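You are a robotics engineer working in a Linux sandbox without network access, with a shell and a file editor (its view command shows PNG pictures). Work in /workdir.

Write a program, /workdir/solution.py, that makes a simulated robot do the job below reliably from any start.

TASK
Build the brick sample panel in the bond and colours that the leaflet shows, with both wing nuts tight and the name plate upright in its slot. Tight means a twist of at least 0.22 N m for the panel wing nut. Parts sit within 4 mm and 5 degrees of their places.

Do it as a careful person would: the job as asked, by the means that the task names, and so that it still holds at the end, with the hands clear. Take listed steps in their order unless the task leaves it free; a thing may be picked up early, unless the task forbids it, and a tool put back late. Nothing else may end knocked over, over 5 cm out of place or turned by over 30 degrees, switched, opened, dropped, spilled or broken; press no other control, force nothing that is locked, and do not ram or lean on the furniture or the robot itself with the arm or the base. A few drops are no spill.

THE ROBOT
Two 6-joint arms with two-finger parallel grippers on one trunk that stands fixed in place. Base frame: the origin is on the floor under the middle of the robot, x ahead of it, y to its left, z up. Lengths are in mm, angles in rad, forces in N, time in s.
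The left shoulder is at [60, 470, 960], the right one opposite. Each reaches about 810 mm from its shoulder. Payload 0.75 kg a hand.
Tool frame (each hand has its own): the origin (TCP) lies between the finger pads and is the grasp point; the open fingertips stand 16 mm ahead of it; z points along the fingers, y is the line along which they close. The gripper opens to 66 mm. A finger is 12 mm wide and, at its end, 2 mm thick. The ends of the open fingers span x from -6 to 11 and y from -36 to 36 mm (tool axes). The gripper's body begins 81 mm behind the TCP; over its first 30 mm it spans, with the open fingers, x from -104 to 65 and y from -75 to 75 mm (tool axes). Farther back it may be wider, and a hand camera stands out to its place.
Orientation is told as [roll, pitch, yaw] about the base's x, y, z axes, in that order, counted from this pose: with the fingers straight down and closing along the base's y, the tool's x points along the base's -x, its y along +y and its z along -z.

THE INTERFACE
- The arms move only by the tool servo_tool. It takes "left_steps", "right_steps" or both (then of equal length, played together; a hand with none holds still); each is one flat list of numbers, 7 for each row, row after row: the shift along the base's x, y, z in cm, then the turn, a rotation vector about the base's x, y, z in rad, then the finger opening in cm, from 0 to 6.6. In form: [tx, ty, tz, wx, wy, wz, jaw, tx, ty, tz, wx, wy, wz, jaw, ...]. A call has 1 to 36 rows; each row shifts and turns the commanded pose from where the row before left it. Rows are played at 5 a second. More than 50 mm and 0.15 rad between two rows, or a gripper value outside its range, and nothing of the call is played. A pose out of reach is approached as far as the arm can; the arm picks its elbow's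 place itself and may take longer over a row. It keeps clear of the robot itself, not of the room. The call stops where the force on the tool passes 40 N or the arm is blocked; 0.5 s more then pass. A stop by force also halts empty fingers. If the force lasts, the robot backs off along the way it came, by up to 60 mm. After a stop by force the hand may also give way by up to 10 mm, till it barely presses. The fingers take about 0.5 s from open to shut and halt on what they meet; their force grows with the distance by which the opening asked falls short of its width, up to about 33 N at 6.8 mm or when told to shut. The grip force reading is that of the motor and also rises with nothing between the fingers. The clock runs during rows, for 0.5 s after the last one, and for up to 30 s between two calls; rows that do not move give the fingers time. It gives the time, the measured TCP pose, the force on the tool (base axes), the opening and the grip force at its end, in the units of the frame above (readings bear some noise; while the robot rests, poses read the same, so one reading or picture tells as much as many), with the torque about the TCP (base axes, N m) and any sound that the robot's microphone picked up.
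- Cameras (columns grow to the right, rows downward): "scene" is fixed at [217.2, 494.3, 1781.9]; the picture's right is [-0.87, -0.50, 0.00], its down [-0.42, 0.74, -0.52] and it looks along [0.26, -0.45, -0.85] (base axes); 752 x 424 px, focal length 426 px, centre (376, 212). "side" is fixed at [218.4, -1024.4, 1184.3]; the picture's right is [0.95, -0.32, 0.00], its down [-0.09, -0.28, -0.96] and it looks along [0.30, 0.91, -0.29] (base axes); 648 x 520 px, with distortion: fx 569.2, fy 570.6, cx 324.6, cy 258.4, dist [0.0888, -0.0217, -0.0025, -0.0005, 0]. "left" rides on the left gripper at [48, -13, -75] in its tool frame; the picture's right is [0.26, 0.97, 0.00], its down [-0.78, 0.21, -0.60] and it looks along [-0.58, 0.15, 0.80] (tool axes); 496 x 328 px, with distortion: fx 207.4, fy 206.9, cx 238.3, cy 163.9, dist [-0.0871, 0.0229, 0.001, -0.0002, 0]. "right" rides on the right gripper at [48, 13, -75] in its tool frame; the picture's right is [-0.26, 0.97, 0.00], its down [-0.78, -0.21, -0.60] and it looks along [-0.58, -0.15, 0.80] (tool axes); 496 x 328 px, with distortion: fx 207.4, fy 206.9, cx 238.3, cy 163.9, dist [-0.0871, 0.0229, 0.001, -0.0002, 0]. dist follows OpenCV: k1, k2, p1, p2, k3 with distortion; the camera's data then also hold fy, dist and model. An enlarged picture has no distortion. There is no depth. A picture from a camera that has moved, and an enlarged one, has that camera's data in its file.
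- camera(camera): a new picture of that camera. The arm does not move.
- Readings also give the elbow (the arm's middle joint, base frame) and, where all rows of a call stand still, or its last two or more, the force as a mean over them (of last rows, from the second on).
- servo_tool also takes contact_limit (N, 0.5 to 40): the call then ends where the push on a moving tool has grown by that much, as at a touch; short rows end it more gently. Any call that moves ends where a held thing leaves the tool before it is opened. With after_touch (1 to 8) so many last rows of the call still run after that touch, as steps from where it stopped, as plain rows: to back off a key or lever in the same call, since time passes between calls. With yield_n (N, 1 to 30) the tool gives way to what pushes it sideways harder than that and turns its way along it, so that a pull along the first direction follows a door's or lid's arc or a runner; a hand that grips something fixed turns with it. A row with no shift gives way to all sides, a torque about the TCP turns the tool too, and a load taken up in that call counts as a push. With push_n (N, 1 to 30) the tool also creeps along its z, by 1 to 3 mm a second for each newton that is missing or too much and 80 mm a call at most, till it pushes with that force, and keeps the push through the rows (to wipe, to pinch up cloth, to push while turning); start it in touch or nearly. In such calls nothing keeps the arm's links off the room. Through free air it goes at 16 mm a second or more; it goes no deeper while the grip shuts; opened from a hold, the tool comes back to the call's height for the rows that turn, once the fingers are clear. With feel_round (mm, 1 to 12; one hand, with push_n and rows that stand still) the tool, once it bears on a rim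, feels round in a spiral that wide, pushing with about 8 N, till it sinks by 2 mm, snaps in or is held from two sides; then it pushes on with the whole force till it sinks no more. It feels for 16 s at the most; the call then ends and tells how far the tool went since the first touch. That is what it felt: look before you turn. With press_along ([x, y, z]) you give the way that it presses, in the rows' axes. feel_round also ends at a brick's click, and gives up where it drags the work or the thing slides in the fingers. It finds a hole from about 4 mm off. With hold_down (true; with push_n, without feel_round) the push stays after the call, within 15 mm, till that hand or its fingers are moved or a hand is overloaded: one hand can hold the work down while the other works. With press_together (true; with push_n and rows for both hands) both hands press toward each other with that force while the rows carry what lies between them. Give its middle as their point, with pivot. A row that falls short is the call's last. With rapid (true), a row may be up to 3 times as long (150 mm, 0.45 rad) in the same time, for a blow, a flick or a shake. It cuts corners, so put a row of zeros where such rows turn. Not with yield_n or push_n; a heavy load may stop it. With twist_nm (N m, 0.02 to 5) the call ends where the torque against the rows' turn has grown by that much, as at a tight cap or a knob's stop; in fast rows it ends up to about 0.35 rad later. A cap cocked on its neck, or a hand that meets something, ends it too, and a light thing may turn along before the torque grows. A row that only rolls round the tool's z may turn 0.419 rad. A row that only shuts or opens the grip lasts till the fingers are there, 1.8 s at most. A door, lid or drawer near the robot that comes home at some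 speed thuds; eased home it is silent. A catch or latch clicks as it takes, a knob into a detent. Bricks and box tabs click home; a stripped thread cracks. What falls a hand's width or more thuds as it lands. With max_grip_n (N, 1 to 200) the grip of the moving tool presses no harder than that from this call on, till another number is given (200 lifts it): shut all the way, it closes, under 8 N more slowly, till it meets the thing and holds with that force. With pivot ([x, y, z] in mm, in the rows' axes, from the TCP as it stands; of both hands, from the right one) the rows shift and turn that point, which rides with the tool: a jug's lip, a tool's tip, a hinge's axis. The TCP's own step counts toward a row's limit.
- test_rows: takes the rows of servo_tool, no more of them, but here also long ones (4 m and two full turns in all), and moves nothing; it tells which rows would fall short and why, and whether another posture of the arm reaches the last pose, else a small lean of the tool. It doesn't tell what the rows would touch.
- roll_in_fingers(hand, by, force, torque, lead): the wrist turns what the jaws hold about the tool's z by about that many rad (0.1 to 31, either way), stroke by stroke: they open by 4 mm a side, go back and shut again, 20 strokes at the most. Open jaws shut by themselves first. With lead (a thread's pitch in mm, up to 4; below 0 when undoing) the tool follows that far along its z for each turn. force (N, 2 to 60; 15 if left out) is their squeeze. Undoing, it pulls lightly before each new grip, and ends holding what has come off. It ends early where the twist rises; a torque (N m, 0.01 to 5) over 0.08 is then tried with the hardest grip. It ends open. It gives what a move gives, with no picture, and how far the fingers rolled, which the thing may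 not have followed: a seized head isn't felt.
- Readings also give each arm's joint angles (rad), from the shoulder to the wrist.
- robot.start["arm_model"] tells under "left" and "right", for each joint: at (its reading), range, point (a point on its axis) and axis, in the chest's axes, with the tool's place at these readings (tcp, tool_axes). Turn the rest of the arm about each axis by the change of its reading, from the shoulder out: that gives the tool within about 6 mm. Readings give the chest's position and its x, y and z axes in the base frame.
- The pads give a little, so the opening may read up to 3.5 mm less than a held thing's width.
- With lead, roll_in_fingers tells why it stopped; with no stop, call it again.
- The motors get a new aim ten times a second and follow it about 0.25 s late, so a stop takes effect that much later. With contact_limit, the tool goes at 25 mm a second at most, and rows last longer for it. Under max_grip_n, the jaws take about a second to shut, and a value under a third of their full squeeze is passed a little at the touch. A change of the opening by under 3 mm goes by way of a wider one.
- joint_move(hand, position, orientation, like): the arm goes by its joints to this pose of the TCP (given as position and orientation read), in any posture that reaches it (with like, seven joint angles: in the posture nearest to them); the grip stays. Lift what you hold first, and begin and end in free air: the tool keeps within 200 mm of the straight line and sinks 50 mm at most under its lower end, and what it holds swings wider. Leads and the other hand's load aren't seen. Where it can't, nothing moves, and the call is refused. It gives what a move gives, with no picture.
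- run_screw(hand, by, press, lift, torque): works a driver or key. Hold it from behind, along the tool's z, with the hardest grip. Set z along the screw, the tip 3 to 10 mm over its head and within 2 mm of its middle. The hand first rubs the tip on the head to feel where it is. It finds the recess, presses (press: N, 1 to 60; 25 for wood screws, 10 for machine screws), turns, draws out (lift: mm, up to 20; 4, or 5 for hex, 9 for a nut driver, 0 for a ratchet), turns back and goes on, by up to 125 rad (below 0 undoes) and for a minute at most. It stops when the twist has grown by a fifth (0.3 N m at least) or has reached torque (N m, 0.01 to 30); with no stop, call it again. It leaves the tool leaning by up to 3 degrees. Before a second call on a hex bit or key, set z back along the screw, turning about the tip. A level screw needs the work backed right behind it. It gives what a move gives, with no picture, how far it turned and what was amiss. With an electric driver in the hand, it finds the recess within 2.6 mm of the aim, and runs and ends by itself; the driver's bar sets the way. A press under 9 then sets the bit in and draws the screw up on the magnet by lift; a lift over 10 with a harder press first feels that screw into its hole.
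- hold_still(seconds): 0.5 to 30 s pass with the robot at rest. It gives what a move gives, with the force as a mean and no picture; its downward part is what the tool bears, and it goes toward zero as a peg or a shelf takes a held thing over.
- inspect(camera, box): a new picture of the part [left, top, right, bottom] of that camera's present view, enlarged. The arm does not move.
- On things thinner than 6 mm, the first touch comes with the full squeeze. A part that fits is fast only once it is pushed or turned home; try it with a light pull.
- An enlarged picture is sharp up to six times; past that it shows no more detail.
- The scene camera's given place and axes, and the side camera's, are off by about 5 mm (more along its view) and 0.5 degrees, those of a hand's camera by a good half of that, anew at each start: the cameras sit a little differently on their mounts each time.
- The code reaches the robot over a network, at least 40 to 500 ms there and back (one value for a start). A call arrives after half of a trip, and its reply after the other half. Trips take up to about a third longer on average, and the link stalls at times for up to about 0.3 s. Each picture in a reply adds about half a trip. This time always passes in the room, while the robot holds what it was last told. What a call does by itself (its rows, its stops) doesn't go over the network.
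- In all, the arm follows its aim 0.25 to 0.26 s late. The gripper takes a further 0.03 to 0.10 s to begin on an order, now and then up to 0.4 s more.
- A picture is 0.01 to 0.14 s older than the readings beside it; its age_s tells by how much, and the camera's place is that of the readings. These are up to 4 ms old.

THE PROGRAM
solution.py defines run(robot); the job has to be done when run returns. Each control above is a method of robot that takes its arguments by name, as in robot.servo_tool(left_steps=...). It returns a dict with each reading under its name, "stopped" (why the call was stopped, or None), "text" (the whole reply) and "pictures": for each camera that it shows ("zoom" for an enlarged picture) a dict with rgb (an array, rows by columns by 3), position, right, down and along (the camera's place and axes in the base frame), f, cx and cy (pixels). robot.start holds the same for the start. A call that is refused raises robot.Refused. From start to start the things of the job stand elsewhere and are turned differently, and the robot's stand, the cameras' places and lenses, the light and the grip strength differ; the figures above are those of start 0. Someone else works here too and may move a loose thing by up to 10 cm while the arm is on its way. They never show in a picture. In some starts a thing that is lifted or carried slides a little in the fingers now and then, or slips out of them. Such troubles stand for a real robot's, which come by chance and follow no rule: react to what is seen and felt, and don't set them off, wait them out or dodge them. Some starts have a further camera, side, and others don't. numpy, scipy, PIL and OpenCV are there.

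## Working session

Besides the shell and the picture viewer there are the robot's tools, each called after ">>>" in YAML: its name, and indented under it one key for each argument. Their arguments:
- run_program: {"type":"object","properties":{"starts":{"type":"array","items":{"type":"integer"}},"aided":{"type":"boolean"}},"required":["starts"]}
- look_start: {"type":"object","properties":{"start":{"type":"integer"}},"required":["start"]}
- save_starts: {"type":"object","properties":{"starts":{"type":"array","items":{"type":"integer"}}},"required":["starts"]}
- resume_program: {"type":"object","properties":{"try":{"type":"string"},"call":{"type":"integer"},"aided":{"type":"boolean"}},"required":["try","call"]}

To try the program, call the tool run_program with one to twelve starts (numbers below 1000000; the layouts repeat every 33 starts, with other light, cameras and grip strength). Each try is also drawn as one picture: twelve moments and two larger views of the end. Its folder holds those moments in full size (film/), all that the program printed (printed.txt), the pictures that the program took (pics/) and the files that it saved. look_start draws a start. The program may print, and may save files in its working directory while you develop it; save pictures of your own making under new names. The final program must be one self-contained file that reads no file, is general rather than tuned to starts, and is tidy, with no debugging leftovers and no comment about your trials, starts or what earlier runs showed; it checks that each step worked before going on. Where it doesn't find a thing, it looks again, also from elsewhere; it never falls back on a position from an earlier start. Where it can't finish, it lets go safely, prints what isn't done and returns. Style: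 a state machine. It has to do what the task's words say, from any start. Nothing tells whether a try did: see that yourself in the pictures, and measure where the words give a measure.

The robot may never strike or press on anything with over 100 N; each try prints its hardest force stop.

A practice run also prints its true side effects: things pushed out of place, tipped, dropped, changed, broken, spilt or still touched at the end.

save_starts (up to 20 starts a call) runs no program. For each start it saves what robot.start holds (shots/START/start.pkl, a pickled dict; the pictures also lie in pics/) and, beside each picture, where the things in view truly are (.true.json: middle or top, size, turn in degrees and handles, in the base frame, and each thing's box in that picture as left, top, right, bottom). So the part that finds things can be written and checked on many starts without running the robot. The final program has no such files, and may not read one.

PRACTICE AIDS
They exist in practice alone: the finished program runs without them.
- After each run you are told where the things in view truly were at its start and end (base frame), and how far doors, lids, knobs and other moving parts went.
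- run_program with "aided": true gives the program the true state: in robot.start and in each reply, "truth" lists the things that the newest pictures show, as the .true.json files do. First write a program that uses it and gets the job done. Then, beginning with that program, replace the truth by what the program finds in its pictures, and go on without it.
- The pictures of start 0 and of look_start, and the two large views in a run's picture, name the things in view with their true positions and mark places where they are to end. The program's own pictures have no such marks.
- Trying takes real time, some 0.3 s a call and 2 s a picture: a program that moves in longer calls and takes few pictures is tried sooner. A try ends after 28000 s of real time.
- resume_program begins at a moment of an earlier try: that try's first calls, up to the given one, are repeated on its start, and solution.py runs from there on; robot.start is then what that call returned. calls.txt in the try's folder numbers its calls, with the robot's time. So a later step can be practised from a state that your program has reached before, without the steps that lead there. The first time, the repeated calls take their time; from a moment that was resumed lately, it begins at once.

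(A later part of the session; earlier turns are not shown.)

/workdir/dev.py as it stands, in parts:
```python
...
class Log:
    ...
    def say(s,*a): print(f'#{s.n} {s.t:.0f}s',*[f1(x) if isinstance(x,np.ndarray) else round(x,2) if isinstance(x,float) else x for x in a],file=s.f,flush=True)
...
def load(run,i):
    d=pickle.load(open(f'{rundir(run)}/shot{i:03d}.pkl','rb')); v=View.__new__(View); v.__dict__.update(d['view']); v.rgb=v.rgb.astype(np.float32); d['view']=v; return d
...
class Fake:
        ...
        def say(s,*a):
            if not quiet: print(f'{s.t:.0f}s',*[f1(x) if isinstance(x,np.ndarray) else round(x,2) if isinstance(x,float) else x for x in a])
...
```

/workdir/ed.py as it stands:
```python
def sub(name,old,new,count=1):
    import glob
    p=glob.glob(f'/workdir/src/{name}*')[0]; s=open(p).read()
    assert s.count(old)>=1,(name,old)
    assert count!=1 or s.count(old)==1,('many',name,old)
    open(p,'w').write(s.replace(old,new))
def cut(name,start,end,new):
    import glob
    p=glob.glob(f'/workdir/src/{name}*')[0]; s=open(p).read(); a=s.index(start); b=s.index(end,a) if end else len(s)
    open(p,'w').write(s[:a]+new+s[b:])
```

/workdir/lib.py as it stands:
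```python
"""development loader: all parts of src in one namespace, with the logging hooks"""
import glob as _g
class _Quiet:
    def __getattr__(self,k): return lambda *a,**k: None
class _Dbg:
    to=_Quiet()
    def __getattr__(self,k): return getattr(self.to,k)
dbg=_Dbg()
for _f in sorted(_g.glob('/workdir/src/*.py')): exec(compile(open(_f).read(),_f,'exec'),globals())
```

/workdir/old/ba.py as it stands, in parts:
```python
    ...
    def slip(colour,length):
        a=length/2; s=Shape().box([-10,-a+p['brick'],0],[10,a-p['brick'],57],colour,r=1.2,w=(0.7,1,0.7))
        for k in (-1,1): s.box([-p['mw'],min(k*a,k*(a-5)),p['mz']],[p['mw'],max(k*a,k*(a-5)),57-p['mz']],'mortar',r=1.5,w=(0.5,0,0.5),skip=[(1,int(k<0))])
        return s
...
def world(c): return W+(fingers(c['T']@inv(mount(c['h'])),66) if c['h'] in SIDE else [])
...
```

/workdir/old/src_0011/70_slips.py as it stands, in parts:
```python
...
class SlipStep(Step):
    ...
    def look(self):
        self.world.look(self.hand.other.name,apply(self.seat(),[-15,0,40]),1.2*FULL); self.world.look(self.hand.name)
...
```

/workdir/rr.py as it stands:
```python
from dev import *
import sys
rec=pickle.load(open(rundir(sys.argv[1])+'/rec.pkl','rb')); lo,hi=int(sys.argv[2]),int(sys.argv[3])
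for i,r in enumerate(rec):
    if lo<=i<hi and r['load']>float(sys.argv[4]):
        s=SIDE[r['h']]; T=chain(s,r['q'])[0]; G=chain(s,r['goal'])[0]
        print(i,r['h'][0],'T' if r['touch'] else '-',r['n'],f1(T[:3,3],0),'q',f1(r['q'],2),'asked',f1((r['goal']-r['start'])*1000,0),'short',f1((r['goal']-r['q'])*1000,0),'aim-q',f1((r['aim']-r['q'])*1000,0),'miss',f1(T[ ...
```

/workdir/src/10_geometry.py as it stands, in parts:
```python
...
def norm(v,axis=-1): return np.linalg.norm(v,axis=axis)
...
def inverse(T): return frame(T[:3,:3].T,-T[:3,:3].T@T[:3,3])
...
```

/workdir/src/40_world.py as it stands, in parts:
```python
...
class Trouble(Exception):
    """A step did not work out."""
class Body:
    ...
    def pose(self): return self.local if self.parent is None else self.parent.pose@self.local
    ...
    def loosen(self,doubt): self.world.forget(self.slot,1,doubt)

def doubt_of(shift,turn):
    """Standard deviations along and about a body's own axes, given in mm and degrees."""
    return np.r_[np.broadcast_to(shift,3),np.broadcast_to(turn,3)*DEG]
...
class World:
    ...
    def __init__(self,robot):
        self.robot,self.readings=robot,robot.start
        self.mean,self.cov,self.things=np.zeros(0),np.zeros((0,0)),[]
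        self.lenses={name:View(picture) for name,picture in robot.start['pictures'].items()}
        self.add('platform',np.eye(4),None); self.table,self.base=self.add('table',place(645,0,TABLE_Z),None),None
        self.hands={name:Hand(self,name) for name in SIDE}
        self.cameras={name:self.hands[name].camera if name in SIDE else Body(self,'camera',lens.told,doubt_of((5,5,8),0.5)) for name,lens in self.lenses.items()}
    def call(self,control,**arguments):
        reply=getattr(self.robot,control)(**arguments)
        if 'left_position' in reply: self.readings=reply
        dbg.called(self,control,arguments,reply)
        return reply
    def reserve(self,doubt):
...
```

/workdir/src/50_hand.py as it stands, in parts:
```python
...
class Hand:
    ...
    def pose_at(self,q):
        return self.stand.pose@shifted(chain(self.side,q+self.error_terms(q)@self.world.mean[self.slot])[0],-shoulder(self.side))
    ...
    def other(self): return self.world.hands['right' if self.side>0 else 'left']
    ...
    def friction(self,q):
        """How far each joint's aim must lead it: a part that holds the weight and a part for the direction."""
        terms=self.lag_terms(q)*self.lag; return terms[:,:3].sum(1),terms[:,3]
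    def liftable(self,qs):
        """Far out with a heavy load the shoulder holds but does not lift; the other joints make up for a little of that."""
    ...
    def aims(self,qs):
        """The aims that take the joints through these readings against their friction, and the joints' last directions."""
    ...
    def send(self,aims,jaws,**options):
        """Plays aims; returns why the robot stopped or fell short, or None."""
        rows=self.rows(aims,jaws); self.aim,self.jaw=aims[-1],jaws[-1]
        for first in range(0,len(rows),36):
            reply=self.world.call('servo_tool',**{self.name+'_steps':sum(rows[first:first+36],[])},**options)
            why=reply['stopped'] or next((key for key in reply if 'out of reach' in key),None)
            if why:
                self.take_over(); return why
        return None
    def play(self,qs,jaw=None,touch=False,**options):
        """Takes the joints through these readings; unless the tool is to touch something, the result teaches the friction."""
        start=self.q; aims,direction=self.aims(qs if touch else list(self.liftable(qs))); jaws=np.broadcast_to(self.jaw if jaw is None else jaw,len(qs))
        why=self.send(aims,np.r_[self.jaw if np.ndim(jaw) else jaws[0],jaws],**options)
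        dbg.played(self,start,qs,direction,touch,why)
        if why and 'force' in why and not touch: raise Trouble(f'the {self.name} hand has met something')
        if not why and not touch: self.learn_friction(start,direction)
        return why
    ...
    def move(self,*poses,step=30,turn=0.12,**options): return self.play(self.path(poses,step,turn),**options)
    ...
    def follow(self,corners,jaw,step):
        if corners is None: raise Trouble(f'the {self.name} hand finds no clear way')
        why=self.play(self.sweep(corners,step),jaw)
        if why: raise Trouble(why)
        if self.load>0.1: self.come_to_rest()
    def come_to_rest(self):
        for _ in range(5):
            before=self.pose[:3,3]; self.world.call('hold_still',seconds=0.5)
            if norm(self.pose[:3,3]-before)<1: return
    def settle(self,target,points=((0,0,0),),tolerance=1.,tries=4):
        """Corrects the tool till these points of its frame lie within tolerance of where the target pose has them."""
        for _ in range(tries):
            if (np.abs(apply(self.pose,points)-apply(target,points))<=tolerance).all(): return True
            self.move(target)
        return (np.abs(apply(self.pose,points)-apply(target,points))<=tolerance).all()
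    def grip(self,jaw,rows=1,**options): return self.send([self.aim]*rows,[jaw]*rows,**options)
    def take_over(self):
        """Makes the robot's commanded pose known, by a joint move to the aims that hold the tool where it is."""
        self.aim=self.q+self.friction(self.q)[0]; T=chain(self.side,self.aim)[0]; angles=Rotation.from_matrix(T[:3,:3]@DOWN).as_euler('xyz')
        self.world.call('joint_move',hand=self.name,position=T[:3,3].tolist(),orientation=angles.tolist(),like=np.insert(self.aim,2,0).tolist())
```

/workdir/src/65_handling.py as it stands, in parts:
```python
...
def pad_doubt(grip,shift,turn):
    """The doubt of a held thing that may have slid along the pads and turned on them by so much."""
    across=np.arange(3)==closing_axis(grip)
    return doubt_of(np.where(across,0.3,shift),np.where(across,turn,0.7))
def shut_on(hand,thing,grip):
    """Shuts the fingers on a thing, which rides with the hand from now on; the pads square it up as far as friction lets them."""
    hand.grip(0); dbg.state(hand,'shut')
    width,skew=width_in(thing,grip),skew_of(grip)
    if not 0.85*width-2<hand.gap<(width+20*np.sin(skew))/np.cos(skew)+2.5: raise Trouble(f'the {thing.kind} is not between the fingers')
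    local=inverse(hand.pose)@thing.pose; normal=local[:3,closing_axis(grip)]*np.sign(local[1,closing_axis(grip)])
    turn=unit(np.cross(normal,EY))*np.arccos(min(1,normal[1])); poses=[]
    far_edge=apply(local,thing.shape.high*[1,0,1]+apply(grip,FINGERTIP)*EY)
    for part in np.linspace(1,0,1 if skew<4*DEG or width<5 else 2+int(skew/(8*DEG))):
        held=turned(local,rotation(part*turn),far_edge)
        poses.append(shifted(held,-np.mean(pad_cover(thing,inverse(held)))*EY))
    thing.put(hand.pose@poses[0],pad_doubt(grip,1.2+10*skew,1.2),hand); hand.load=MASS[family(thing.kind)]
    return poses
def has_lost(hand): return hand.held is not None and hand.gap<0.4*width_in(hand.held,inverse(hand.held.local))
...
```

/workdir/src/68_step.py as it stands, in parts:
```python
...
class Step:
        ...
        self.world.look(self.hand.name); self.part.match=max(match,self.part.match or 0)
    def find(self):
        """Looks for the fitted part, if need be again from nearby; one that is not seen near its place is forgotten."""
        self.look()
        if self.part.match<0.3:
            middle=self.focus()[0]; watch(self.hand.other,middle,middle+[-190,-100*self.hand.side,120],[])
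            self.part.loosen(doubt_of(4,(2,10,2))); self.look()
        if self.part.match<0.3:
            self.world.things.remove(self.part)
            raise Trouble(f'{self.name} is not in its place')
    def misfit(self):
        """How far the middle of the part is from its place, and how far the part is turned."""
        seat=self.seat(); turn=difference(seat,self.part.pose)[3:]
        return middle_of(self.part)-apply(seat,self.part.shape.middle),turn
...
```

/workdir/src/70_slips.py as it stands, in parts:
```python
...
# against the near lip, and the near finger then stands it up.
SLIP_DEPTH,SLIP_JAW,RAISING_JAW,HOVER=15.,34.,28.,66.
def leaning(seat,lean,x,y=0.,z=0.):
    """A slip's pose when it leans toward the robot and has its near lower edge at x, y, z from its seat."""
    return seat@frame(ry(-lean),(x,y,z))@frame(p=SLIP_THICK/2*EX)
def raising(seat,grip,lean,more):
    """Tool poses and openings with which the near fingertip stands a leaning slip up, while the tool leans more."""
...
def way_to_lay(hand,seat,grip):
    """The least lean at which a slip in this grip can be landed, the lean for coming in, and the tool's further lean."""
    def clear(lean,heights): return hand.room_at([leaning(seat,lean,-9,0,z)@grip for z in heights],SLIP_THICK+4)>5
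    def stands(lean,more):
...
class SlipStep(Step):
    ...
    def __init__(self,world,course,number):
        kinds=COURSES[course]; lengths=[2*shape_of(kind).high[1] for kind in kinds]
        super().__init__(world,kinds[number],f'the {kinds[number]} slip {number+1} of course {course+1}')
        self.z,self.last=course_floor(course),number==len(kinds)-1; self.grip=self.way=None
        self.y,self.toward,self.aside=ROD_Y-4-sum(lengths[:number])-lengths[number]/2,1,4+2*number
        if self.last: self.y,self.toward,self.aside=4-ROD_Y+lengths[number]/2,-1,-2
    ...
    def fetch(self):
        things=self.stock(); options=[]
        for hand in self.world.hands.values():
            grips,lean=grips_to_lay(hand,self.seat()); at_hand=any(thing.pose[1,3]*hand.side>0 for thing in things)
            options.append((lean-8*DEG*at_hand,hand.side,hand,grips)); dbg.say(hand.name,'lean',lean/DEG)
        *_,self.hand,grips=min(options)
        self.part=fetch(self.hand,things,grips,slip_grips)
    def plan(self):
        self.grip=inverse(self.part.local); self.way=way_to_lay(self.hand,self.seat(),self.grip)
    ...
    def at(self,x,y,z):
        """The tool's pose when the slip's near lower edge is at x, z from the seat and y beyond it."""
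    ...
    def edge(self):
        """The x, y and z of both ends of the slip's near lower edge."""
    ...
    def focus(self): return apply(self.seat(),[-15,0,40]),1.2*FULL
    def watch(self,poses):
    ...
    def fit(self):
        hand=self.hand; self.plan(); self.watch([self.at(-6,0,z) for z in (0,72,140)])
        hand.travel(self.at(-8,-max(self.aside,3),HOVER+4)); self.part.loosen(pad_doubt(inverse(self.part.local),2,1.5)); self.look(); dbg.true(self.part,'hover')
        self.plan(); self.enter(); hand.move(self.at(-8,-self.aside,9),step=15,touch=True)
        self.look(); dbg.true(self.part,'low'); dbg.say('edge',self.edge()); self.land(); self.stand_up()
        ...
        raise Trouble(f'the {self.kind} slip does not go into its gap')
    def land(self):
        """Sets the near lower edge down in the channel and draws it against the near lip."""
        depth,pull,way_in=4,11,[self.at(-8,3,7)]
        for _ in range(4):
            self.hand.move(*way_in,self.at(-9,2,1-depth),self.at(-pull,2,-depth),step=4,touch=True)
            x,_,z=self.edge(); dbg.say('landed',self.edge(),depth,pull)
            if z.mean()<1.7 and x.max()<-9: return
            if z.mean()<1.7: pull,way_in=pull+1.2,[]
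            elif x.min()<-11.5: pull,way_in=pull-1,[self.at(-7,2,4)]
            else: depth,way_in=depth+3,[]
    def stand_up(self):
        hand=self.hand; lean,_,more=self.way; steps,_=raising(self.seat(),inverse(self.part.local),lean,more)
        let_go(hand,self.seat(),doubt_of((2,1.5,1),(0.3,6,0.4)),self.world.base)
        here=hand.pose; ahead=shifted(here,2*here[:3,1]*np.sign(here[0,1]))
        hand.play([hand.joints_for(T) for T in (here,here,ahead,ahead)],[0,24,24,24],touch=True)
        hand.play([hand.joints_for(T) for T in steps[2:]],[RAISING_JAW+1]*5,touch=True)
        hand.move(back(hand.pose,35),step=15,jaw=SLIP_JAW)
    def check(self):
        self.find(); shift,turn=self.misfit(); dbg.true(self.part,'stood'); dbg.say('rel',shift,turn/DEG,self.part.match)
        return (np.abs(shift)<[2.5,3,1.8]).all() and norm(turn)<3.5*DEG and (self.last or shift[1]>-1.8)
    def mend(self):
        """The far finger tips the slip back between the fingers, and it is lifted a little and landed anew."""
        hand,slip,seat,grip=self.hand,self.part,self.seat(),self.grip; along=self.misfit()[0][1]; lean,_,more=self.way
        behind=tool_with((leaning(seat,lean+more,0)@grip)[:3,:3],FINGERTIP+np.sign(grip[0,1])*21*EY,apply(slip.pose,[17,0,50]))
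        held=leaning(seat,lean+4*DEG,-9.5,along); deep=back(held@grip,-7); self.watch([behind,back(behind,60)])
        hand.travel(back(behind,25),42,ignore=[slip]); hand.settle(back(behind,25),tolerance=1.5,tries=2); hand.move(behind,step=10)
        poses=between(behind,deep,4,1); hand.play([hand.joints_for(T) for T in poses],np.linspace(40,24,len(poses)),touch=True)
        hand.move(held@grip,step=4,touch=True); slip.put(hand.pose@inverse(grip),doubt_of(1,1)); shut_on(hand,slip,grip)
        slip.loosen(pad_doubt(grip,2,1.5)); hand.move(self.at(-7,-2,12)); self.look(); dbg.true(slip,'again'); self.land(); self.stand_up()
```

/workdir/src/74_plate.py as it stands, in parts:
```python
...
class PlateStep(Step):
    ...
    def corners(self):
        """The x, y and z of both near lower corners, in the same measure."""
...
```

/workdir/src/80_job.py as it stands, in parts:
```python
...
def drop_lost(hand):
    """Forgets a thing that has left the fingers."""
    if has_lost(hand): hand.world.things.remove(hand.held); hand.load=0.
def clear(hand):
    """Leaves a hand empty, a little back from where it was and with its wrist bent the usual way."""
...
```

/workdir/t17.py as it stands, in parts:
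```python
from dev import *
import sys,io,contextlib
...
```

```bash
cd /workdir && python3 rr.py 050 88 164 -1 | grep " l " | cut -c1-220; grep -n TEXT runs/050_start20/log.txt
```

```text
91 l - 13 [685 294 857] q [0.13 0.94 0.87 0.61 1.00 -1.71] asked [-810 468 -507 1036 89 -659] short [1 11 -11 3 0 -3] aim-q [-1 2 -31 13 5 -6] miss [-1.2 1.2 2.7] F [-7 1 1] sh 9.6
92 l - 2 [693 277 829] q [0.15 1.04 0.78 0.61 0.98 -1.70] asked [24 100 -99 -2 -12 19] short [-2 5 -10 -8 10 9] aim-q [0 1 -35 -2 6 8] miss [-0.0 -1.5 0.6] F [-7 2 0] sh 9.8
93 l - 1 [694 277 830] q [0.15 1.04 0.77 0.61 0.98 -1.70] asked [-1 1 -3 -7 6 9] short [-1 -2 7 -1 -1 3] aim-q [0 -14 -21 2 6 5] miss [1.0 -0.9 1.0] F [2 1 -0] sh 9.8
94 l - 3 [700 263 802] q [0.17 1.15 0.65 0.59 0.99 -1.66] asked [21 105 -123 -14 8 38] short [-0 -2 -1 -0 -4 5] aim-q [1 -4 -27 2 3 8] miss [-1.3 -0.2 -1.8] F [-10 1 1] sh 10.0
95 l - 1 [702 263 806] q [0.17 1.15 0.64 0.59 0.99 -1.66] asked [-0 -2 -1 -0 -4 5] short [-0 -3 10 -0 -2 -3] aim-q [1 -44 -10 4 -4 1] miss [1.4 -0.6 1.7] F [1 1 -4] sh 10.1
96 l - 4 [705 260 891] q [0.17 1.05 0.56 0.56 1.12 -1.57] asked [-0 -78 -80 -41 139 86] short [2 14 4 -8 4 0] aim-q [1 -39 -24 -2 8 4] miss [2.7 -0.3 11.8] F [0 1 -3] sh 11.4
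99 l - 19 [185 173 1012] q [1.49 -0.51 2.50 -1.06 0.61 0.92] asked [1332 -1588 1914 -1602 -461 2447] short [16 -26 -25 21 44 -49] aim-q [18 -33 -28 14 44 -45] miss [0.2 -1.2 -14.6] F [0 -4 1] sh 1.8
100 l - 26 [691 283 839] q [0.12 0.97 0.93 0.77 0.90 1.38] asked [-1371 1477 -1606 1790 326 487] short [-4 -6 -32 -40 45 30] aim-q [-1 -11 -62 -28 56 25] miss [-0.1 -3.9 -10.1] F [-7 0 1] sh 9.6
101 l - 1 [699 266 818] q [0.15 1.06 0.82 0.76 0.89 1.41] asked [22 85 -134 -50 37 64] short [-6 -4 -29 -36 44 29] aim-q [-0 -12 -65 -37 61 34] miss [0.4 -4.3 -7.8] F [-8 1 1] sh 9.9
102 l - 1 [699 270 819] q [0.14 1.05 0.83 0.75 0.89 1.41] asked [-6 -2 -32 -37 45 30] short [-1 6 -41 -32 45 33] aim-q [-2 -39 -82 -37 66 42] miss [-0.2 -0.9 -6.5] F [1 0 -4] sh 9.9
103 l - 1 [701 272 818] q [0.14 1.05 0.82 0.74 0.89 1.42] asked [-1 6 -41 -32 45 33] short [1 3 -36 -22 48 23] aim-q [-0 -6 -80 -31 73 36] miss [1.3 1.7 -7.5] F [-9 0 1] sh 9.9
104 l - 1 [700 270 818] q [0.14 1.06 0.82 0.75 0.89 1.42] asked [1 3 -36 -22 48 23] short [-1 1 -34 -27 43 23] aim-q [-2 -7 -81 -39 71 39] miss [0.3 -0.5 -7.8] F [-8 1 1] sh 9.9
105 l - 1 [701 271 820] q [0.14 1.06 0.81 0.73 0.90 1.42] asked [-1 1 -34 -27 43 23] short [-1 1 -25 -13 36 16] aim-q [-2 -16 -75 -28 66 34] miss [0.9 0.4 -6.1] F [-6 1 -0] sh 9.9
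106 l - 2 [708 252 797] q [0.17 1.16 0.68 0.72 0.91 1.46] asked [23 116 -176 -35 51 66] short [-3 8 -40 -25 40 26] aim-q [0 0 -93 -43 73 46] miss [-0.6 -1.6 -5.5] F [-9 2 2] sh 10.1
107 l - 1 [707 253 790] q [0.17 1.17 0.69 0.72 0.90 1.47] asked [-3 8 -40 -25 40 26] short [-5 3 -49 -18 51 24] aim-q [-6 -2 -104 -38 86 47] miss [-1.9 -1.0 -12.5] F [-1 0 0] sh 10.1
108 l - 4 [704 255 856] q [0.17 1.04 0.72 0.67 0.96 1.54] asked [-0 -107 -23 -50 107 90] short [-0 23 -64 -15 48 19] aim-q [-2 -27 -122 -33 85 44] miss [-1.3 1.5 -5.0] F [4 -0 -4] sh 11.3
109 l - 15 [374 -2 802] q [0.85 0.69 1.56 0.85 0.54 1.86] asked [667 -371 849 148 -410 334] short [-10 -28 15 -26 15 14] aim-q [-9 -34 -20 -39 46 37] miss [-2.0 -6.5 -8.9] F [0 -1 -1] sh 9.3
110 l - 1 [379 -2 803] q [0.84 0.70 1.56 0.89 0.52 1.82] asked [-11 -2 20 10 -12 -31] short [-4 -3 15 -23 6 4] aim-q [-10 -44 -14 -42 43 32] miss [2.5 -6.6 4.7] F [2 -1 -2] sh 9.4
111 l - 1 [376 2 798] q [0.84 0.70 1.58 0.89 0.52 1.82] asked [-4 -3 15 -23 6 4] short [-4 -3 1 -23 6 7] aim-q [-12 -45 -23 -53 53 40] miss [-0.8 -3.0 0.1] F [0 -1 -3] sh 9.3
112 l T 3 [377 1 785] q [0.84 0.73 1.57 0.92 0.50 1.79] asked [-4 29 -0 14 -15 -36] short [-4 -3 7 -21 0 -6] aim-q [-13 -17 -24 -47 41 25] miss [-0.6 -4.1 1.4] F [-6 8 13] sh 9.4
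113 l T 3 [375 29 810] q [0.80 0.62 1.67 0.90 0.54 1.78] asked [-41 -142 105 -37 48 12] short [-2 -19 4 -19 8 7] aim-q [-11 -53 -24 -54 56 42] miss [-0.6 -1.5 -7.5] F [3 -4 -3] sh 7.8
114 l - 12 [327 350 1023] q [0.36 -0.42 2.15 0.10 1.10 1.01] asked [-431 -1022 435 -795 580 -807] short [7 18 -40 13 21 -37] aim-q [-2 -2 -67 -22 69 -6] miss [-4.3 6.6 -7.7] F [4 -2 1] sh 2.4
119 l - 16 [581 -22 1046] q [0.66 0.81 1.19 2.58 0.74 -0.55] asked [291 1199 -939 2465 -453 -1553] short [-2 -28 22 -21 -97 11] aim-q [-4 -32 -38 -43 -47 37] miss [-5.6 -4.5 8.0] F [-6 4 0] sh 9.4
129 l - 16 [416 15 801] q [0.78 0.75 1.41 0.64 0.67 2.00] asked [118 -72 222 -1930 -52 2528] short [-3 -16 -3 11 16 -19] aim-q [-6 -53 -31 -23 57 16] miss [-0.2 1.8 -10.6] F [4 -4 -2] sh 8.6
130 l - 1 [417 -4 784] q [0.80 0.83 1.33 0.65 0.65 2.00] asked [18 66 -65 22 -10 -17] short [-6 -7 7 11 10 -20] aim-q [-10 -23 -45 -13 56 5] miss [0.4 -2.3 -2.0] F [-4 3 1] sh 8.8
131 l - 1 [415 -1 780] q [0.80 0.83 1.34 0.66 0.66 1.99] asked [-5 -7 6 10 11 -19] short [-2 -9 -3 5 5 -11] aim-q [-12 -55 -30 -14 63 10] miss [-1.6 1.2 -6.0] F [5 -5 -3] sh 8.8
132 l - 1 [417 -3 785] q [0.80 0.83 1.33 0.66 0.67 1.98] asked [-2 -9 -3 5 5 -11] short [-0 -6 7 0 -2 -5] aim-q [-11 -55 -43 -18 57 12] miss [0.5 -1.0 -1.0] F [-0 -1 -2] sh 8.8
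133 l - 2 [418 -19 760] q [0.81 0.91 1.25 0.67 0.65 2.00] asked [20 80 -67 2 -22 6] short [1 -7 14 -2 -4 -12] aim-q [-6 -28 -34 -20 47 9] miss [2.2 -2.2 0.8] F [-3 4 3] sh 9.1
134 l - 1 [418 -19 760] q [0.82 0.91 1.26 0.66 0.64 2.00] asked [1 -7 14 -2 -4 -12] short [-1 -3 7 4 3 -7] aim-q [-10 -55 -17 -20 53 7] miss [1.7 -1.6 0.8] F [6 -6 -3] sh 9.1
135 l - 4 [416 -16 830] q [0.82 0.77 1.27 0.56 0.75 2.12] asked [-0 -133 -3 -80 116 106] short [-0 7 -14 14 8 -15] aim-q [-9 -55 -58 -9 65 2] miss [0.1 3.1 -0.9] F [-0 1 -6] sh 10.3
137 l - 5 [482 39 981] q [0.65 0.66 0.95 0.48 1.20 2.20] asked [-161 -63 -388 -63 476 81] short [3 45 -78 21 32 1] aim-q [-7 -15 -127 3 91 15] miss [-2.6 10.1 -1.4] F [1 -1 -5] sh 10.2
142 l - 3 [475 75 1045] q [0.61 0.52 0.97 0.46 1.31 2.21] asked [-43 -83 -31 1 121 5] short [-1 43 -67 18 26 1] aim-q [-11 -3 -119 4 91 15] miss [-5.0 7.0 0.5] F [4 -3 0] sh 8.1
143 l - 19 [539 169 1094] q [0.39 0.24 1.40 0.70 0.82 -0.45] asked [-205 -270 402 212 -517 -2629] short [12 8 -26 -31 -33 29] aim-q [2 -29 -55 -43 24 39] miss [-7.6 3.5 -7.0] F [7 -3 1] sh 6.8
155 l - 19 [469 376 847] q [-0.04 0.40 1.90 0.75 0.95 1.19] asked [-430 151 498 33 112 1663] short [5 -15 6 -14 -14 17] aim-q [0 -27 -30 -33 50 37] miss [-0.2 -0.9 -2.8] F [1 -0 1] sh 6.3
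156 l - 2 [472 361 822] q [0.00 0.45 1.91 0.79 0.86 1.17] asked [44 46 14 30 -88 -12] short [-1 -8 5 -9 -1 11] aim-q [-0 -27 -29 -32 47 33] miss [1.0 -1.6 -1.6] F [1 -0 1] sh 6.5
157 l - 1 [472 360 822] q [0.00 0.45 1.91 0.80 0.86 1.16] asked [-1 -8 6 -9 2 12] short [-1 -8 5 -14 1 19] aim-q [-0 -48 -27 -45 58 48] miss [1.7 -1.8 -1.2] F [3 -0 -2] sh 6.5
158 l - 1 [470 361 821] q [0.00 0.45 1.91 0.79 0.86 1.16] asked [-1 -8 5 -14 1 19] short [-1 -8 1 -9 -1 17] aim-q [-0 -51 -30 -44 53 49] miss [-0.5 -1.5 -2.4] F [4 -0 -3] sh 6.5
159 l - 1 [468 361 821] q [0.00 0.45 1.91 0.79 0.87 1.18] asked [-1 -8 1 -9 -1 17] short [-1 -8 1 -3 -6 6] aim-q [-0 -53 -35 -40 48 41] miss [-1.8 -1.3 -2.7] F [0 -1 -2] sh 6.5
160 l - 1 [471 362 822] q [0.00 0.45 1.91 0.78 0.86 1.18] asked [-1 -8 1 -3 -6 6] short [-1 -6 3 -2 2 1] aim-q [-0 -53 -33 -40 49 38] miss [0.5 -0.5 -1.8] F [2 -0 -3] sh 6.5
161 l - 2 [471 347 796] q [0.04 0.52 1.91 0.85 0.80 1.13] asked [37 60 2 48 -64 -32] short [3 -5 -0 -14 -4 21] aim-q [3 -33 -30 -47 44 54] miss [-0.1 -0.6 -1.0] F [-2 1 2] sh 6.6
162 l - 4 [469 346 867] q [0.04 0.35 1.89 0.74 0.94 1.29] asked [-0 -159 -30 -102 143 161] short [-0 4 -9 -0 4 0] aim-q [1 -54 -60 -34 63 40] miss [-2.2 0.3 -0.9] F [0 0 -7] sh 8.0
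231:#185 361s TEXT ['stopped in row 1 (left hand): the held thing left the tool; the commanded pose is now the measured one']
391:#345 650s TEXT ['heard: thud']
```

```bash
cd /workdir && python3 rr.py 049 30 60 -1 | grep " r " | cut -c1-200; python3 rr.py 050 0 6 -1 | cut -c1-200; sed -n '183,188p' runs/050_start20/calls.txt; python3 - <<'E'
from dev import *
for i in (62,63):
    d=load('050',i); print(d['n'],{k:v for k,v in d['r'].items() if k.startswith('left') or k in('time','stopped')})
E
grep -l "commanded pose is now" runs/*/log.txt
```

```text
30 r T 4 [631 -260 1069] q [0.51 0.46 1.11 -0.64 0.96 0.94] asked [44 -113 91 -15 44 26] short [-1 -0 -2 6 1 -2] aim-q [1 -40 2 -1 1 0] miss [0.0 0.1 -0.4] F [7 4 1] sh 7.9
32 r - 7 [494 -358 1095] q [0.26 -0.25 2.05 -0.03 0.30 0.02] asked [-263 -704 933 637 -665 -944] short [-7 -2 1 30 -4 -24] aim-q [-8 -22 5 33 -15 -28] miss [-0.3 1.3 -1.1] F [4 1 1] sh 3.8
33 r - 4 [519 -349 1212] q [0.26 -0.25 2.05 -0.02 -0.31 0.01] asked [0 0 0 0 -608 0] short [2 2 -4 -7 8 10] aim-q [-1 -16 -4 -0 -6 3] miss [-0.5 -1.5 0.6] F [2 0 1] sh 4.0
34 r - 6 [615 -292 1046] q [0.32 0.28 1.92 0.03 -0.57 -0.01] asked [57 533 -138 32 -265 0] short [-4 7 -5 -21 -3 19] aim-q [-4 0 -16 -13 -14 15] miss [-1.4 -0.6 1.3] F [-4 -2 1] sh 6.6
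35 r - 4 [673 -274 1037] q [0.31 0.46 1.65 0.03 -0.49 -0.00] asked [-2 183 -269 -19 84 21] short [-0 -2 0 -17 -3 18] aim-q [-6 -6 -15 -20 -5 15] miss [0.6 -1.4 -1.9] F [-5 -2 0] sh 7.8
36 r - 6 [672 -273 1038] q [0.04 0.70 1.23 -1.42 -1.07 1.21] asked [-271 240 -433 -1450 -587 1215] short [5 3 -11 -3 -1 7] aim-q [-1 -4 -26 -9 -9 10] miss [-0.1 -3.4 -2.2] F [-6 0 2] sh 8.8
37 r T 15 [671 -273 1036] q [0.41 0.48 1.63 0.62 -0.57 -0.49] asked [547 1 -9 2871 2 -2395] short [175 221 -408 836 -500 -699] aim-q [-4 -21 -11 -11 -6 6] miss [-0.6 1.4 0.1] F [-10 -3 0] sh 7.9
38 r - 3 [673 -273 1039] q [0.41 0.48 1.62 0.61 -0.56 -0.49] asked [-2 -0 -9 8 12 -15] short [3 -0 1 15 3 -11] aim-q [-1 -21 -19 11 -0 -11] miss [0.7 -0.4 1.7] F [-2 -2 -2] sh 7.9
39 r T 8 [673 -273 1038] q [0.58 0.70 1.22 1.45 -1.06 -1.19] asked [180 222 -399 841 -507 -694] short [0 2 4 1 -4 4] aim-q [1 -3 -15 3 -11 0] miss [0.7 0.6 2.7] F [-4 -4 2] sh 8.8
40 r - 14 [672 -270 1038] q [0.04 0.70 1.22 -1.42 -1.07 1.21] asked [-541 4 2 -2872 -7 2404] short [2 -1 -3 -2 -0 4] aim-q [-1 -6 -22 -7 -8 7] miss [0.2 -1.1 -1.5] F [-6 0 0] sh 8.8
41 r T 15 [672 -273 1034] q [0.58 0.70 1.22 1.45 -1.07 -1.20] asked [543 -3 -1 2871 3 -2395] short [0 -3 1 -2 -1 9] aim-q [2 -9 -19 -1 -8 7] miss [0.4 -0.1 -1.7] F [-6 -3 -0] sh 8.8
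42 r - 14 [674 -271 1038] q [0.04 0.70 1.22 -1.42 -1.07 1.21] asked [-541 -1 -0 -2874 -4 2407] short [2 -3 3 2 -4 1] aim-q [-0 -8 -18 -4 -11 6] miss [1.4 -1.3 -1.3] F [-6 -0 -0] sh 8.8
43 r T 15 [673 -274 1033] q [0.58 0.70 1.22 1.45 -1.06 -1.18] asked [543 -5 5 2874 -1 -2396] short [2 -3 2 -2 -4 -6] aim-q [5 -10 -17 -1 -13 -8] miss [1.0 -0.8 -1.6] F [-0 -3 0] sh 8.8
44 r - 14 [672 -270 1040] q [0.04 0.70 1.22 -1.42 -1.07 1.22] asked [-539 -0 -0 -2874 -7 2390] short [2 -0 3 2 3 -5] aim-q [1 -7 -16 -2 -7 1] miss [0.1 -0.7 0.8] F [-5 0 0] sh 8.8
45 r T 15 [672 -273 1034] q [0.59 0.70 1.22 1.46 -1.07 -1.20] asked [543 -2 5 2873 6 -2400] short [-1 -2 5 -7 3 11] aim-q [3 -9 -13 -4 -5 6] miss [0.0 -0.1 -0.3] F [-8 -5 0] sh 8.8
46 r - 14 [673 -269 1039] q [0.04 0.70 1.22 -1.42 -1.06 1.21] asked [-542 -2 8 -2874 4 2402] short [-1 1 1 1 -3 -5] aim-q [-1 -6 -17 -3 -11 -2] miss [0.4 0.1 0.4] F [-5 -1 1] sh 8.8
47 r T 15 [673 -273 1034] q [0.58 0.70 1.21 1.46 -1.07 -1.19] asked [539 3 -4 2871 -1 -2396] short [-1 -2 7 -4 2 5] aim-q [2 -9 -10 -1 -8 -1] miss [0.4 0.4 0.8] F [-5 -3 1] sh 8.8
48 r - 14 [672 -271 1038] q [0.04 0.70 1.23 -1.42 -1.07 1.20] asked [-542 -1 7 -2874 -0 2398] short [1 4 -7 -1 -0 7] aim-q [1 -2 -24 -4 -10 8] miss [-0.9 -0.7 0.2] F [-6 0 1] sh 8.8
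49 r T 15 [672 -273 1034] q [0.59 0.70 1.22 1.46 -1.06 -1.19] asked [542 3 -7 2868 1 -2385] short [-2 3 -2 -6 -2 10] aim-q [2 -1 -22 -3 -11 7] miss [-0.8 0.7 0.4] F [-7 -3 0] sh 8.8
50 r - 14 [674 -270 1038] q [0.04 0.71 1.21 -1.42 -1.07 1.21] asked [-543 6 -4 -2876 -5 2403] short [1 -4 6 2 2 -4] aim-q [1 -8 -15 -1 -8 -0] miss [0.7 -0.2 -0.4] F [-6 0 0] sh 8.8
51 r T 15 [673 -273 1033] q [0.58 0.70 1.22 1.46 -1.06 -1.19] asked [542 -6 9 2872 5 -2396] short [1 1 3 -6 -6 4] aim-q [5 -5 -15 -2 -14 -1] miss [0.7 -0.1 0.1] F [-4 -3 1] sh 8.8
52 r - 14 [674 -270 1038] q [0.04 0.71 1.22 -1.42 -1.07 1.21] asked [-540 3 0 -2875 -9 2395] short [-1 -1 0 -1 -2 -3] aim-q [-1 -7 -17 -4 -11 -1] miss [0.3 0.6 -0.1] F [-6 -0 0] sh 8.8
53 r T 15 [673 -273 1032] q [0.58 0.70 1.22 1.46 -1.06 -1.19] asked [540 -3 3 2867 1 -2393] short [-1 -1 3 -6 -2 7] aim-q [3 -7 -15 -2 -11 -0] miss [0.1 0.6 -0.4] F [-4 -4 -0] sh 8.8
54 r - 14 [673 -271 1036] q [0.04 0.71 1.22 -1.42 -1.07 1.20] asked [-542 2 1 -2874 -5 2396] short [1 -0 -3 -1 2 3] aim-q [0 -7 -21 -4 -8 4] miss [-0.4 -0.3 -1.1] F [-6 -0 0] sh 8.8
55 r T 15 [673 -273 1032] q [0.59 0.71 1.21 1.46 -1.07 -1.19] asked [542 -1 -2 2867 6 -2386] short [-2 -3 7 -9 6 7] aim-q [2 -10 -13 -6 -3 2] miss [-0.3 0.2 -0.6] F [-5 -4 1] sh 8.8
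56 r - 14 [674 -270 1038] q [0.04 0.70 1.22 -1.42 -1.06 1.20] asked [-542 -5 12 -2872 8 2390] short [-1 1 3 2 -1 0] aim-q [-1 -5 -17 -1 -10 2] miss [-0.0 0.6 1.4] F [-6 -0 0] sh 8.8
57 r T 15 [673 -274 1033] q [0.58 0.70 1.22 1.45 -1.06 -1.19] asked [539 3 -2 2865 -3 -2383] short [1 1 3 -2 -1 8] aim-q [4 -5 -15 2 -10 3] miss [0.5 -0.6 1.3] F [-2 -3 1] sh 8.8
58 r - 14 [674 -270 1037] q [0.04 0.71 1.22 -1.41 -1.07 1.20] asked [-540 3 1 -2869 -5 2395] short [-1 -1 0 -3 -2 4] aim-q [-1 -7 -18 -6 -11 6] miss [0.3 0.4 0.0] F [-7 0 1] sh 8.8
59 r T 15 [674 -274 1031] q [0.58 0.71 1.21 1.46 -1.07 -1.19] asked [540 -3 2 2864 1 -2382] short [1 -4 7 -7 1 4] aim-q [4 -10 -11 -5 -8 1] miss [0.8 -0.9 -0.5] F [-6 -4 -0] sh 8.8
0 r - 14 [185 -168 1033] q [1.53 -0.52 2.46 -1.11 0.68 0.85] asked [666 -570 1154 -1102 -1127 -19] short [-3 -11 2 8 -2 -5] aim-q [-1 -21 4 -1 -7 -7] miss [-0.2 1.5 -2.0] F [1 4 -0] sh 1.8
1 l - 14 [185 170 1034] q [1.53 -0.53 2.46 -1.10 0.69 0.84] asked [453 -971 1585 -1100 -1166 -229] short [-3 -6 3 3 -7 3] aim-q [-1 -16 5 -6 -12 0] miss [0.1 -0.5 -0.7] F [-0 -3 0] sh 1.7
2 l - 21 [415 310 1109] q [0.56 -0.41 2.08 -0.49 0.63 2.27] asked [-963 126 -387 604 -54 1442] short [4 2 -3 -12 5 8] aim-q [-0 -3 -13 -9 -9 12] miss [-0.3 0.1 -0.6] F [-3 2 -2] sh 2.9
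3 l - 4 [507 281 1097] q [0.48 -0.09 1.82 -0.40 0.53 2.08] asked [-81 314 -262 80 -88 -188] short [1 3 -7 -6 8 2] aim-q [-1 -3 -20 -10 -3 6] miss [-0.8 -0.1 -1.2] F [-3 2 -1] sh 4.9
4 r - 12 [422 -330 1085] q [0.35 0.16 1.29 0.04 1.77 -0.58] asked [-1180 695 -1194 1156 1109 -1419] short [4 6 -11 -1 10 5] aim-q [0 -4 -20 5 14 0] miss [-0.0 -1.5 -0.8] F [-4 -2 -2] sh 5.7
5 r - 13 [479 -72 1108] q [0.79 0.46 0.84 -0.10 1.31 1.29] asked [447 302 -438 -154 -465 1882] short [2 -4 9 -10 -1 9] aim-q [4 -11 -9 -9 -7 11] miss [0.1 1.6 0.8] F [-4 -4 -3] sh 7.8
183 358.9 s servo_tool
184 359.2 s camera
185 360.6 s servo_tool
186 361.7 s joint_move
187 362.1 s camera
188 368.3 s servo_tool
184 {'stopped': None, 'time': 358.9, 'left_position': [704.6, 259.8, 890.8], 'left_orientation': [0.408, -0.56, -1.723], 'left_force': [0.3, 0.6, -2.7], 'left_wrist_torque': [-0.03, -0.06, 0.0], 'left_finger_gap': 0.0, 'left_gripper_force': 25.5, 'left_joint angles': [0.173, 1.049, 0.0, 0.56, 0.562, 1.119, -1.574], 'left_elbow': [347.1, 419.5, 1058.9], "left joints allow a turn about the tool's z of": [1.396, -4.538]}
187 {'stopped': None, 'time': 361.7, 'left_position': [704.3, 259.5, 891.8], 'left_orientation': [0.412, -0.56, -1.728], 'left_force': [6.0, -1.4, 0.1], 'left_wrist_torque': [0.06, 0.04, -0.05], 'left_finger_gap': 0.0, 'left_gripper_force': 26.2, 'left_joint angles': [0.173, 1.049, 0.0, 0.557, 0.562, 1.121, -1.578], 'left_elbow': [347.1, 419.5, 1058.9]}
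runs/010_start2/log.txt
runs/014_start2/log.txt
runs/016_start0/log.txt
runs/038_start0/log.txt
runs/044_start34/log.txt
runs/045_start34/log.txt
runs/048_start38/log.txt
runs/049_start37/log.txt
runs/050_start20/log.txt
```

```bash
cd /workdir && python3 - <<'E'
from ed import *
sub('50',"""            if why:
                self.take_over(); return why
""","""            if why:
                self.take_over(); self.other.take_over()
                return why
""")
sub('50','''    def play(self,qs,jaw=None,touch=False,**options):
        """Takes the joints through these readings; unless the tool is to touch something, the result teaches the friction."""
        start=self.q; aims,direction=self.aims(qs if touch else list(self.liftable(qs)));''','''    def play(self,qs,jaw=None,touch=False,landing=False,**options):
        """Takes the joints through these readings; unless the tool is to touch something, the result teaches the friction."""
        start=self.q; aims,direction=self.aims(qs if landing else list(self.liftable(qs)));''')
sub('50',"""        if self.load>0.1: self.come_to_rest()
""","""        if self.load>0.1: self.come_to_rest()
        elif norm(self.pose[:3,3]-self.pose_at(corners[-1])[:3,3])>9: dbg.say('RESYNC',self.name); self.take_over(); self.play(corners[-1:])
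""")
sub('40',"""        if 'left_position' in reply: self.readings=reply
""","""        if 'left_position' in reply: self.readings=reply
        self.thuds+='thud' in reply['text']
""")
sub('40',"self.robot,self.readings=robot,robot.start","self.robot,self.readings,self.thuds=robot,robot.start,0")
cut('70',"    def land(self):","    def stand_up(self):",'''    def land(self):
        """Sets the near lower edge down in the channel and draws it against the near lip; over the lip it is lifted again."""
        hand=self.hand; ahead,pull,depth,way_in=0,11,4,[self.at(ENTRY,3,7),self.at(ENTRY-1,2,-3)]
        for _ in range(7):
            hand.move(*way_in,self.at(ahead-pull,2,-depth),step=4,touch=True,landing=True)
            x,_,z=self.edge(); way_in=[]; dbg.say('landed',self.edge(),ahead,depth,pull)
            if x.min()<-12.5 or x.min()<-11.5 and z.mean()>1.7:
                ahead,pull,depth=min(ahead-10.5-x.min(),5),11,4
                hand.move(self.at(x.mean(),-1,12),step=6,touch=True); hand.settle(self.at(ENTRY,-1,12),tolerance=1.5,tries=2)
                self.part.loosen(pad_doubt(inverse(self.part.local),1,1.5)); self.look(); way_in=[self.at(ENTRY+ahead/2,2,z) for z in (7,-3)]
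            elif z.mean()>1.7: depth,pull=depth+2,pull+0.8*(x.max()>-8)
            elif x.max()>-9: pull+=1.2
            else: return
        if x.min()<-12.5 or x.max()>-7 or z.mean()>3: raise Trouble(f'the {self.kind} slip does not go into the channel')
''')
sub('70',"SLIP_DEPTH,SLIP_JAW,RAISING_JAW,HOVER=15.,34.,28.,66.","SLIP_DEPTH,SLIP_JAW,RAISING_JAW,HOVER,ENTRY=15.,34.,28.,66.,-6.")
sub('70',"leaning(seat,lean,-9,0,z)@grip for z in heights","leaning(seat,lean,ENTRY-1,0,z)@grip for z in heights")
sub('70',"self.at(-8,","self.at(ENTRY,",0)
sub('70',"self.at(-6,0,z)","self.at(ENTRY,0,z)")
sub('70',"""slip.put(hand.pose@inverse(grip),doubt_of(1,1)); shut_on(hand,slip,grip)
        slip.loosen(pad_doubt(grip,2,1.5)); hand.move(self.at(-7,-2,12));""","""hand.grip(0)
        if hand.gap<SLIP_THICK/2: self.forget()
        slip.put(hand.pose@inverse(grip),doubt_of(1,1)); shut_on(hand,slip,grip)
        slip.loosen(pad_doubt(grip,2,1.5)); hand.move(self.at(ENTRY,-2,12));""")
sub('70',"""        hand=self.hand; lean,_,more=self.way; steps,_=raising(""","""        hand=self.hand; self.thuds=self.world.thuds; lean,_,more=self.way; steps,_=raising(""")
sub('70',"self.grip=self.way=None\n","self.grip=self.way=self.thuds=None\n")
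sub('70',"self.find(); shift,turn","self.find(0.3 if self.world.thuds==self.thuds else 0.5); shift,turn")
sub('70',"""        *_,self.hand,grips=min(options)
""","""        *_,self.hand,grips=min(options)
        if not grips: raise Trouble(f'the place of {self.name} cannot be reached')
""")
cut('68',"    def find(self):","    def misfit",'''    def find(self,least_match=0.3):
        """Looks for the fitted part, if need be again from nearby; one that is not seen near its place is forgotten."""
        self.look()
        if self.part.match<least_match:
            middle=self.focus()[0]; watch(self.hand.other,middle,middle+[-190,-100*self.hand.side,120],[])
            self.part.loosen(doubt_of(4,(2,10,2))); self.look()
        if self.part.match<least_match: self.forget()
    def forget(self):
        self.world.things.remove(self.part)
        raise Trouble(f'{self.name} is not in its place')
''')
sub('80',"""    if has_lost(hand): hand.world.things.remove(hand.held); hand.load=0.
""","""    if has_lost(hand): hand.world.things.remove(hand.held); hand.load=0.; hand.grip(10)
""")
E
grep -n "ENTRY" src/70_slips.py | cut -c1-170; OMP_NUM_THREADS=1 timeout 500 python3 t17.py 0 16 3
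```

```text
3:SLIP_DEPTH,SLIP_JAW,RAISING_JAW,HOVER,ENTRY=15.,34.,28.,66.,-6.
18:    def clear(lean,heights): return hand.room_at([leaning(seat,lean,ENTRY-1,0,z)@grip for z in heights],SLIP_THICK+4)>5
73:        hand=self.hand; self.plan(); self.watch([self.at(ENTRY,0,z) for z in (0,72,140)])
74:        hand.travel(self.at(ENTRY,-max(self.aside,3),HOVER+4)); self.part.loosen(pad_doubt(inverse(self.part.local),2,1.5)); self.look(); dbg.true(self.part,'hover')
75:        self.plan(); self.enter(); hand.move(self.at(ENTRY,-self.aside,9),step=15,touch=True)
81:            hand.settle(self.at(ENTRY,-max(self.aside,1),HOVER),tolerance=1.2,tries=2)
83:            hand.move(*(self.at(ENTRY,attempt-self.aside,z) for z in (HOVER-2,SLIP_HEIGHT-18)),step=9,touch=True)
89:        hand=self.hand; ahead,pull,depth,way_in=0,11,4,[self.at(ENTRY,3,7),self.at(ENTRY-1,2,-3)]
95:                hand.move(self.at(x.mean(),-1,12),step=6,touch=True); hand.settle(self.at(ENTRY,-1,12),tolerance=1.5,tries=2)
96:                self.part.loosen(pad_doubt(inverse(self.part.local),1,1.5)); self.look(); way_in=[self.at(ENTRY+ahead/2,2,z) for z in (7,-3)]
121:        slip.loosen(pad_doubt(grip,2,1.5)); hand.move(self.at(ENTRY,-2,12)); self.look(); dbg.true(slip,'again'); self.land(); self.stand_up()
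===== 0 {} [670. -60.]
sim 632 looks 192 cpu 45 picks 21 ['half red', 'DRAW', 'plate']
===== 16 {} [620. -60.]
sim 647 looks 196 cpu 59 picks 22 ['half red', 'DRAW']
===== 3 {} [620. -10.]
sim 639 looks 196 cpu 38 picks 22 ['DRAW']
```

```bash
cd /workdir && python3 - <<'E'
from ed import *
sub('50',"""        self.world.call('joint_move',hand=self.name,position=T[:3,3].tolist(),orientation=angles.tolist(),like=np.insert(self.aim,2,0).tolist())""",
"""        try: self.world.call('joint_move',hand=self.name,position=T[:3,3].tolist(),orientation=angles.tolist(),like=np.insert(self.aim,2,0).tolist())
        except self.world.robot.Refused: self.aim=self.q""")
E
cat > ov <<'E'
#!/bin/bash
# overview of a run's log
d=$(ls -d /workdir/runs/${1:-*}* | tail -1)
grep -nE "MARK|STATE (rec|mend|give|fetch|fin)|TROUBLE|Trouble:|rel |pick|TEXT|missing|landed|RESYNC|RELOC|review " $d/log.txt | cut -c1-${2:-190}
E
chmod +x ov
```

```text
(no output)
```

>>> run_program:
  starts: [21]

```text
start 21: the program ran to its end; ended at 1800 s after 913 calls; force stops 5, the hardest at 46 N; side effects: none; picture: runs/051_start21/film.png
truly, at the start (base frame, mm): brick slip middle [369.0, 371.0, 768.0], turned -94.0 degrees; brick slip middle [405.0, -372.0, 768.0], turned -90.0 degrees; joint rail middle [349.0, -17.0, 746.0], turned -85.0 degrees; half brick slip middle [531.0, 281.0, 768.0], turned -98.0 degrees; brick slip middle [359.0, -409.0, 768.0], turned -93.0 degrees; half brick slip middle [692.0, 265.0, 768.0], turned -84.0 degrees; joint rail middle [410.0, -10.0, 746.0], turned -90.0 degrees; brick slip middle [462.0, 346.0, 768.0], turned -87.0 degrees; brick slip middle [463.0, -393.0, 768.0], turned -90.0 degrees; joint rail middle [467.0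, -6.0, 746.0], turned -91.0 degrees; half brick slip middle [524.0, -317.0, 768.0], turned -75.0 degrees; brick slip middle [415.0, 345.0, 768.0], turned -90.0 degrees; half brick slip middle [594.0, -330.0, 768.0], turned -86.0 degrees; joint rail middle [540.0, -18.0, 746.0], turned -90.0 degrees; name plate middle [640.0, 325.0, 768.0], turned -90.0 degrees; panel wing nut middle [610.0, -468.0, 751.0], turned -87.0 degrees
truly, at the end (base frame, mm): brick slip middle [621.0, 93.0, 908.0], turned -90.0 degrees; brick slip middle [621.0, -113.0, 908.0], turned -90.0 degrees; joint rail middle [620.0, -10.0, 814.0], turned -90.0 degrees; half brick slip middle [620.0, 144.0, 845.0], turned -90.0 degrees; brick slip middle [621.0, -9.0, 845.0], turned -90.0 degrees; half brick slip middle [620.0, -164.0, 845.0], turned -90.0 degrees; joint rail middle [620.0, -10.0, 877.0], turned -90.0 degrees; brick slip middle [620.0, 93.0, 782.0], turned -90.0 degrees; brick slip middle [620.0, -113.0, 782.0], turned -90.0 degrees; joint rail middle [620.0, -11.0, 940.0], turned -90.0 degrees; half brick slip middle [621.0, 144.0, 971.0], turned -90.0 degrees; brick slip middle [621.0, -9.0, 971.0], turned -90.0 degrees; half brick slip middle [621.0, -164.0, 971.0], turned -90.0 degrees; joint rail middle [621.0, -11.0, 1003.0], turned -90.0 degrees; name plate middle [572.0, -11.0, 768.0], turned -90.0 degrees; panel wing nut middle [620.0, -219.0, 1017.0], turned 178.0 degrees
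Trouble: the half buff slip does not go into the channel
Trouble: the half buff slip does not go into the channel
Trouble: a hole of the rail does not go on its rod
Trouble: a hole of the rail does not go on its rod
```

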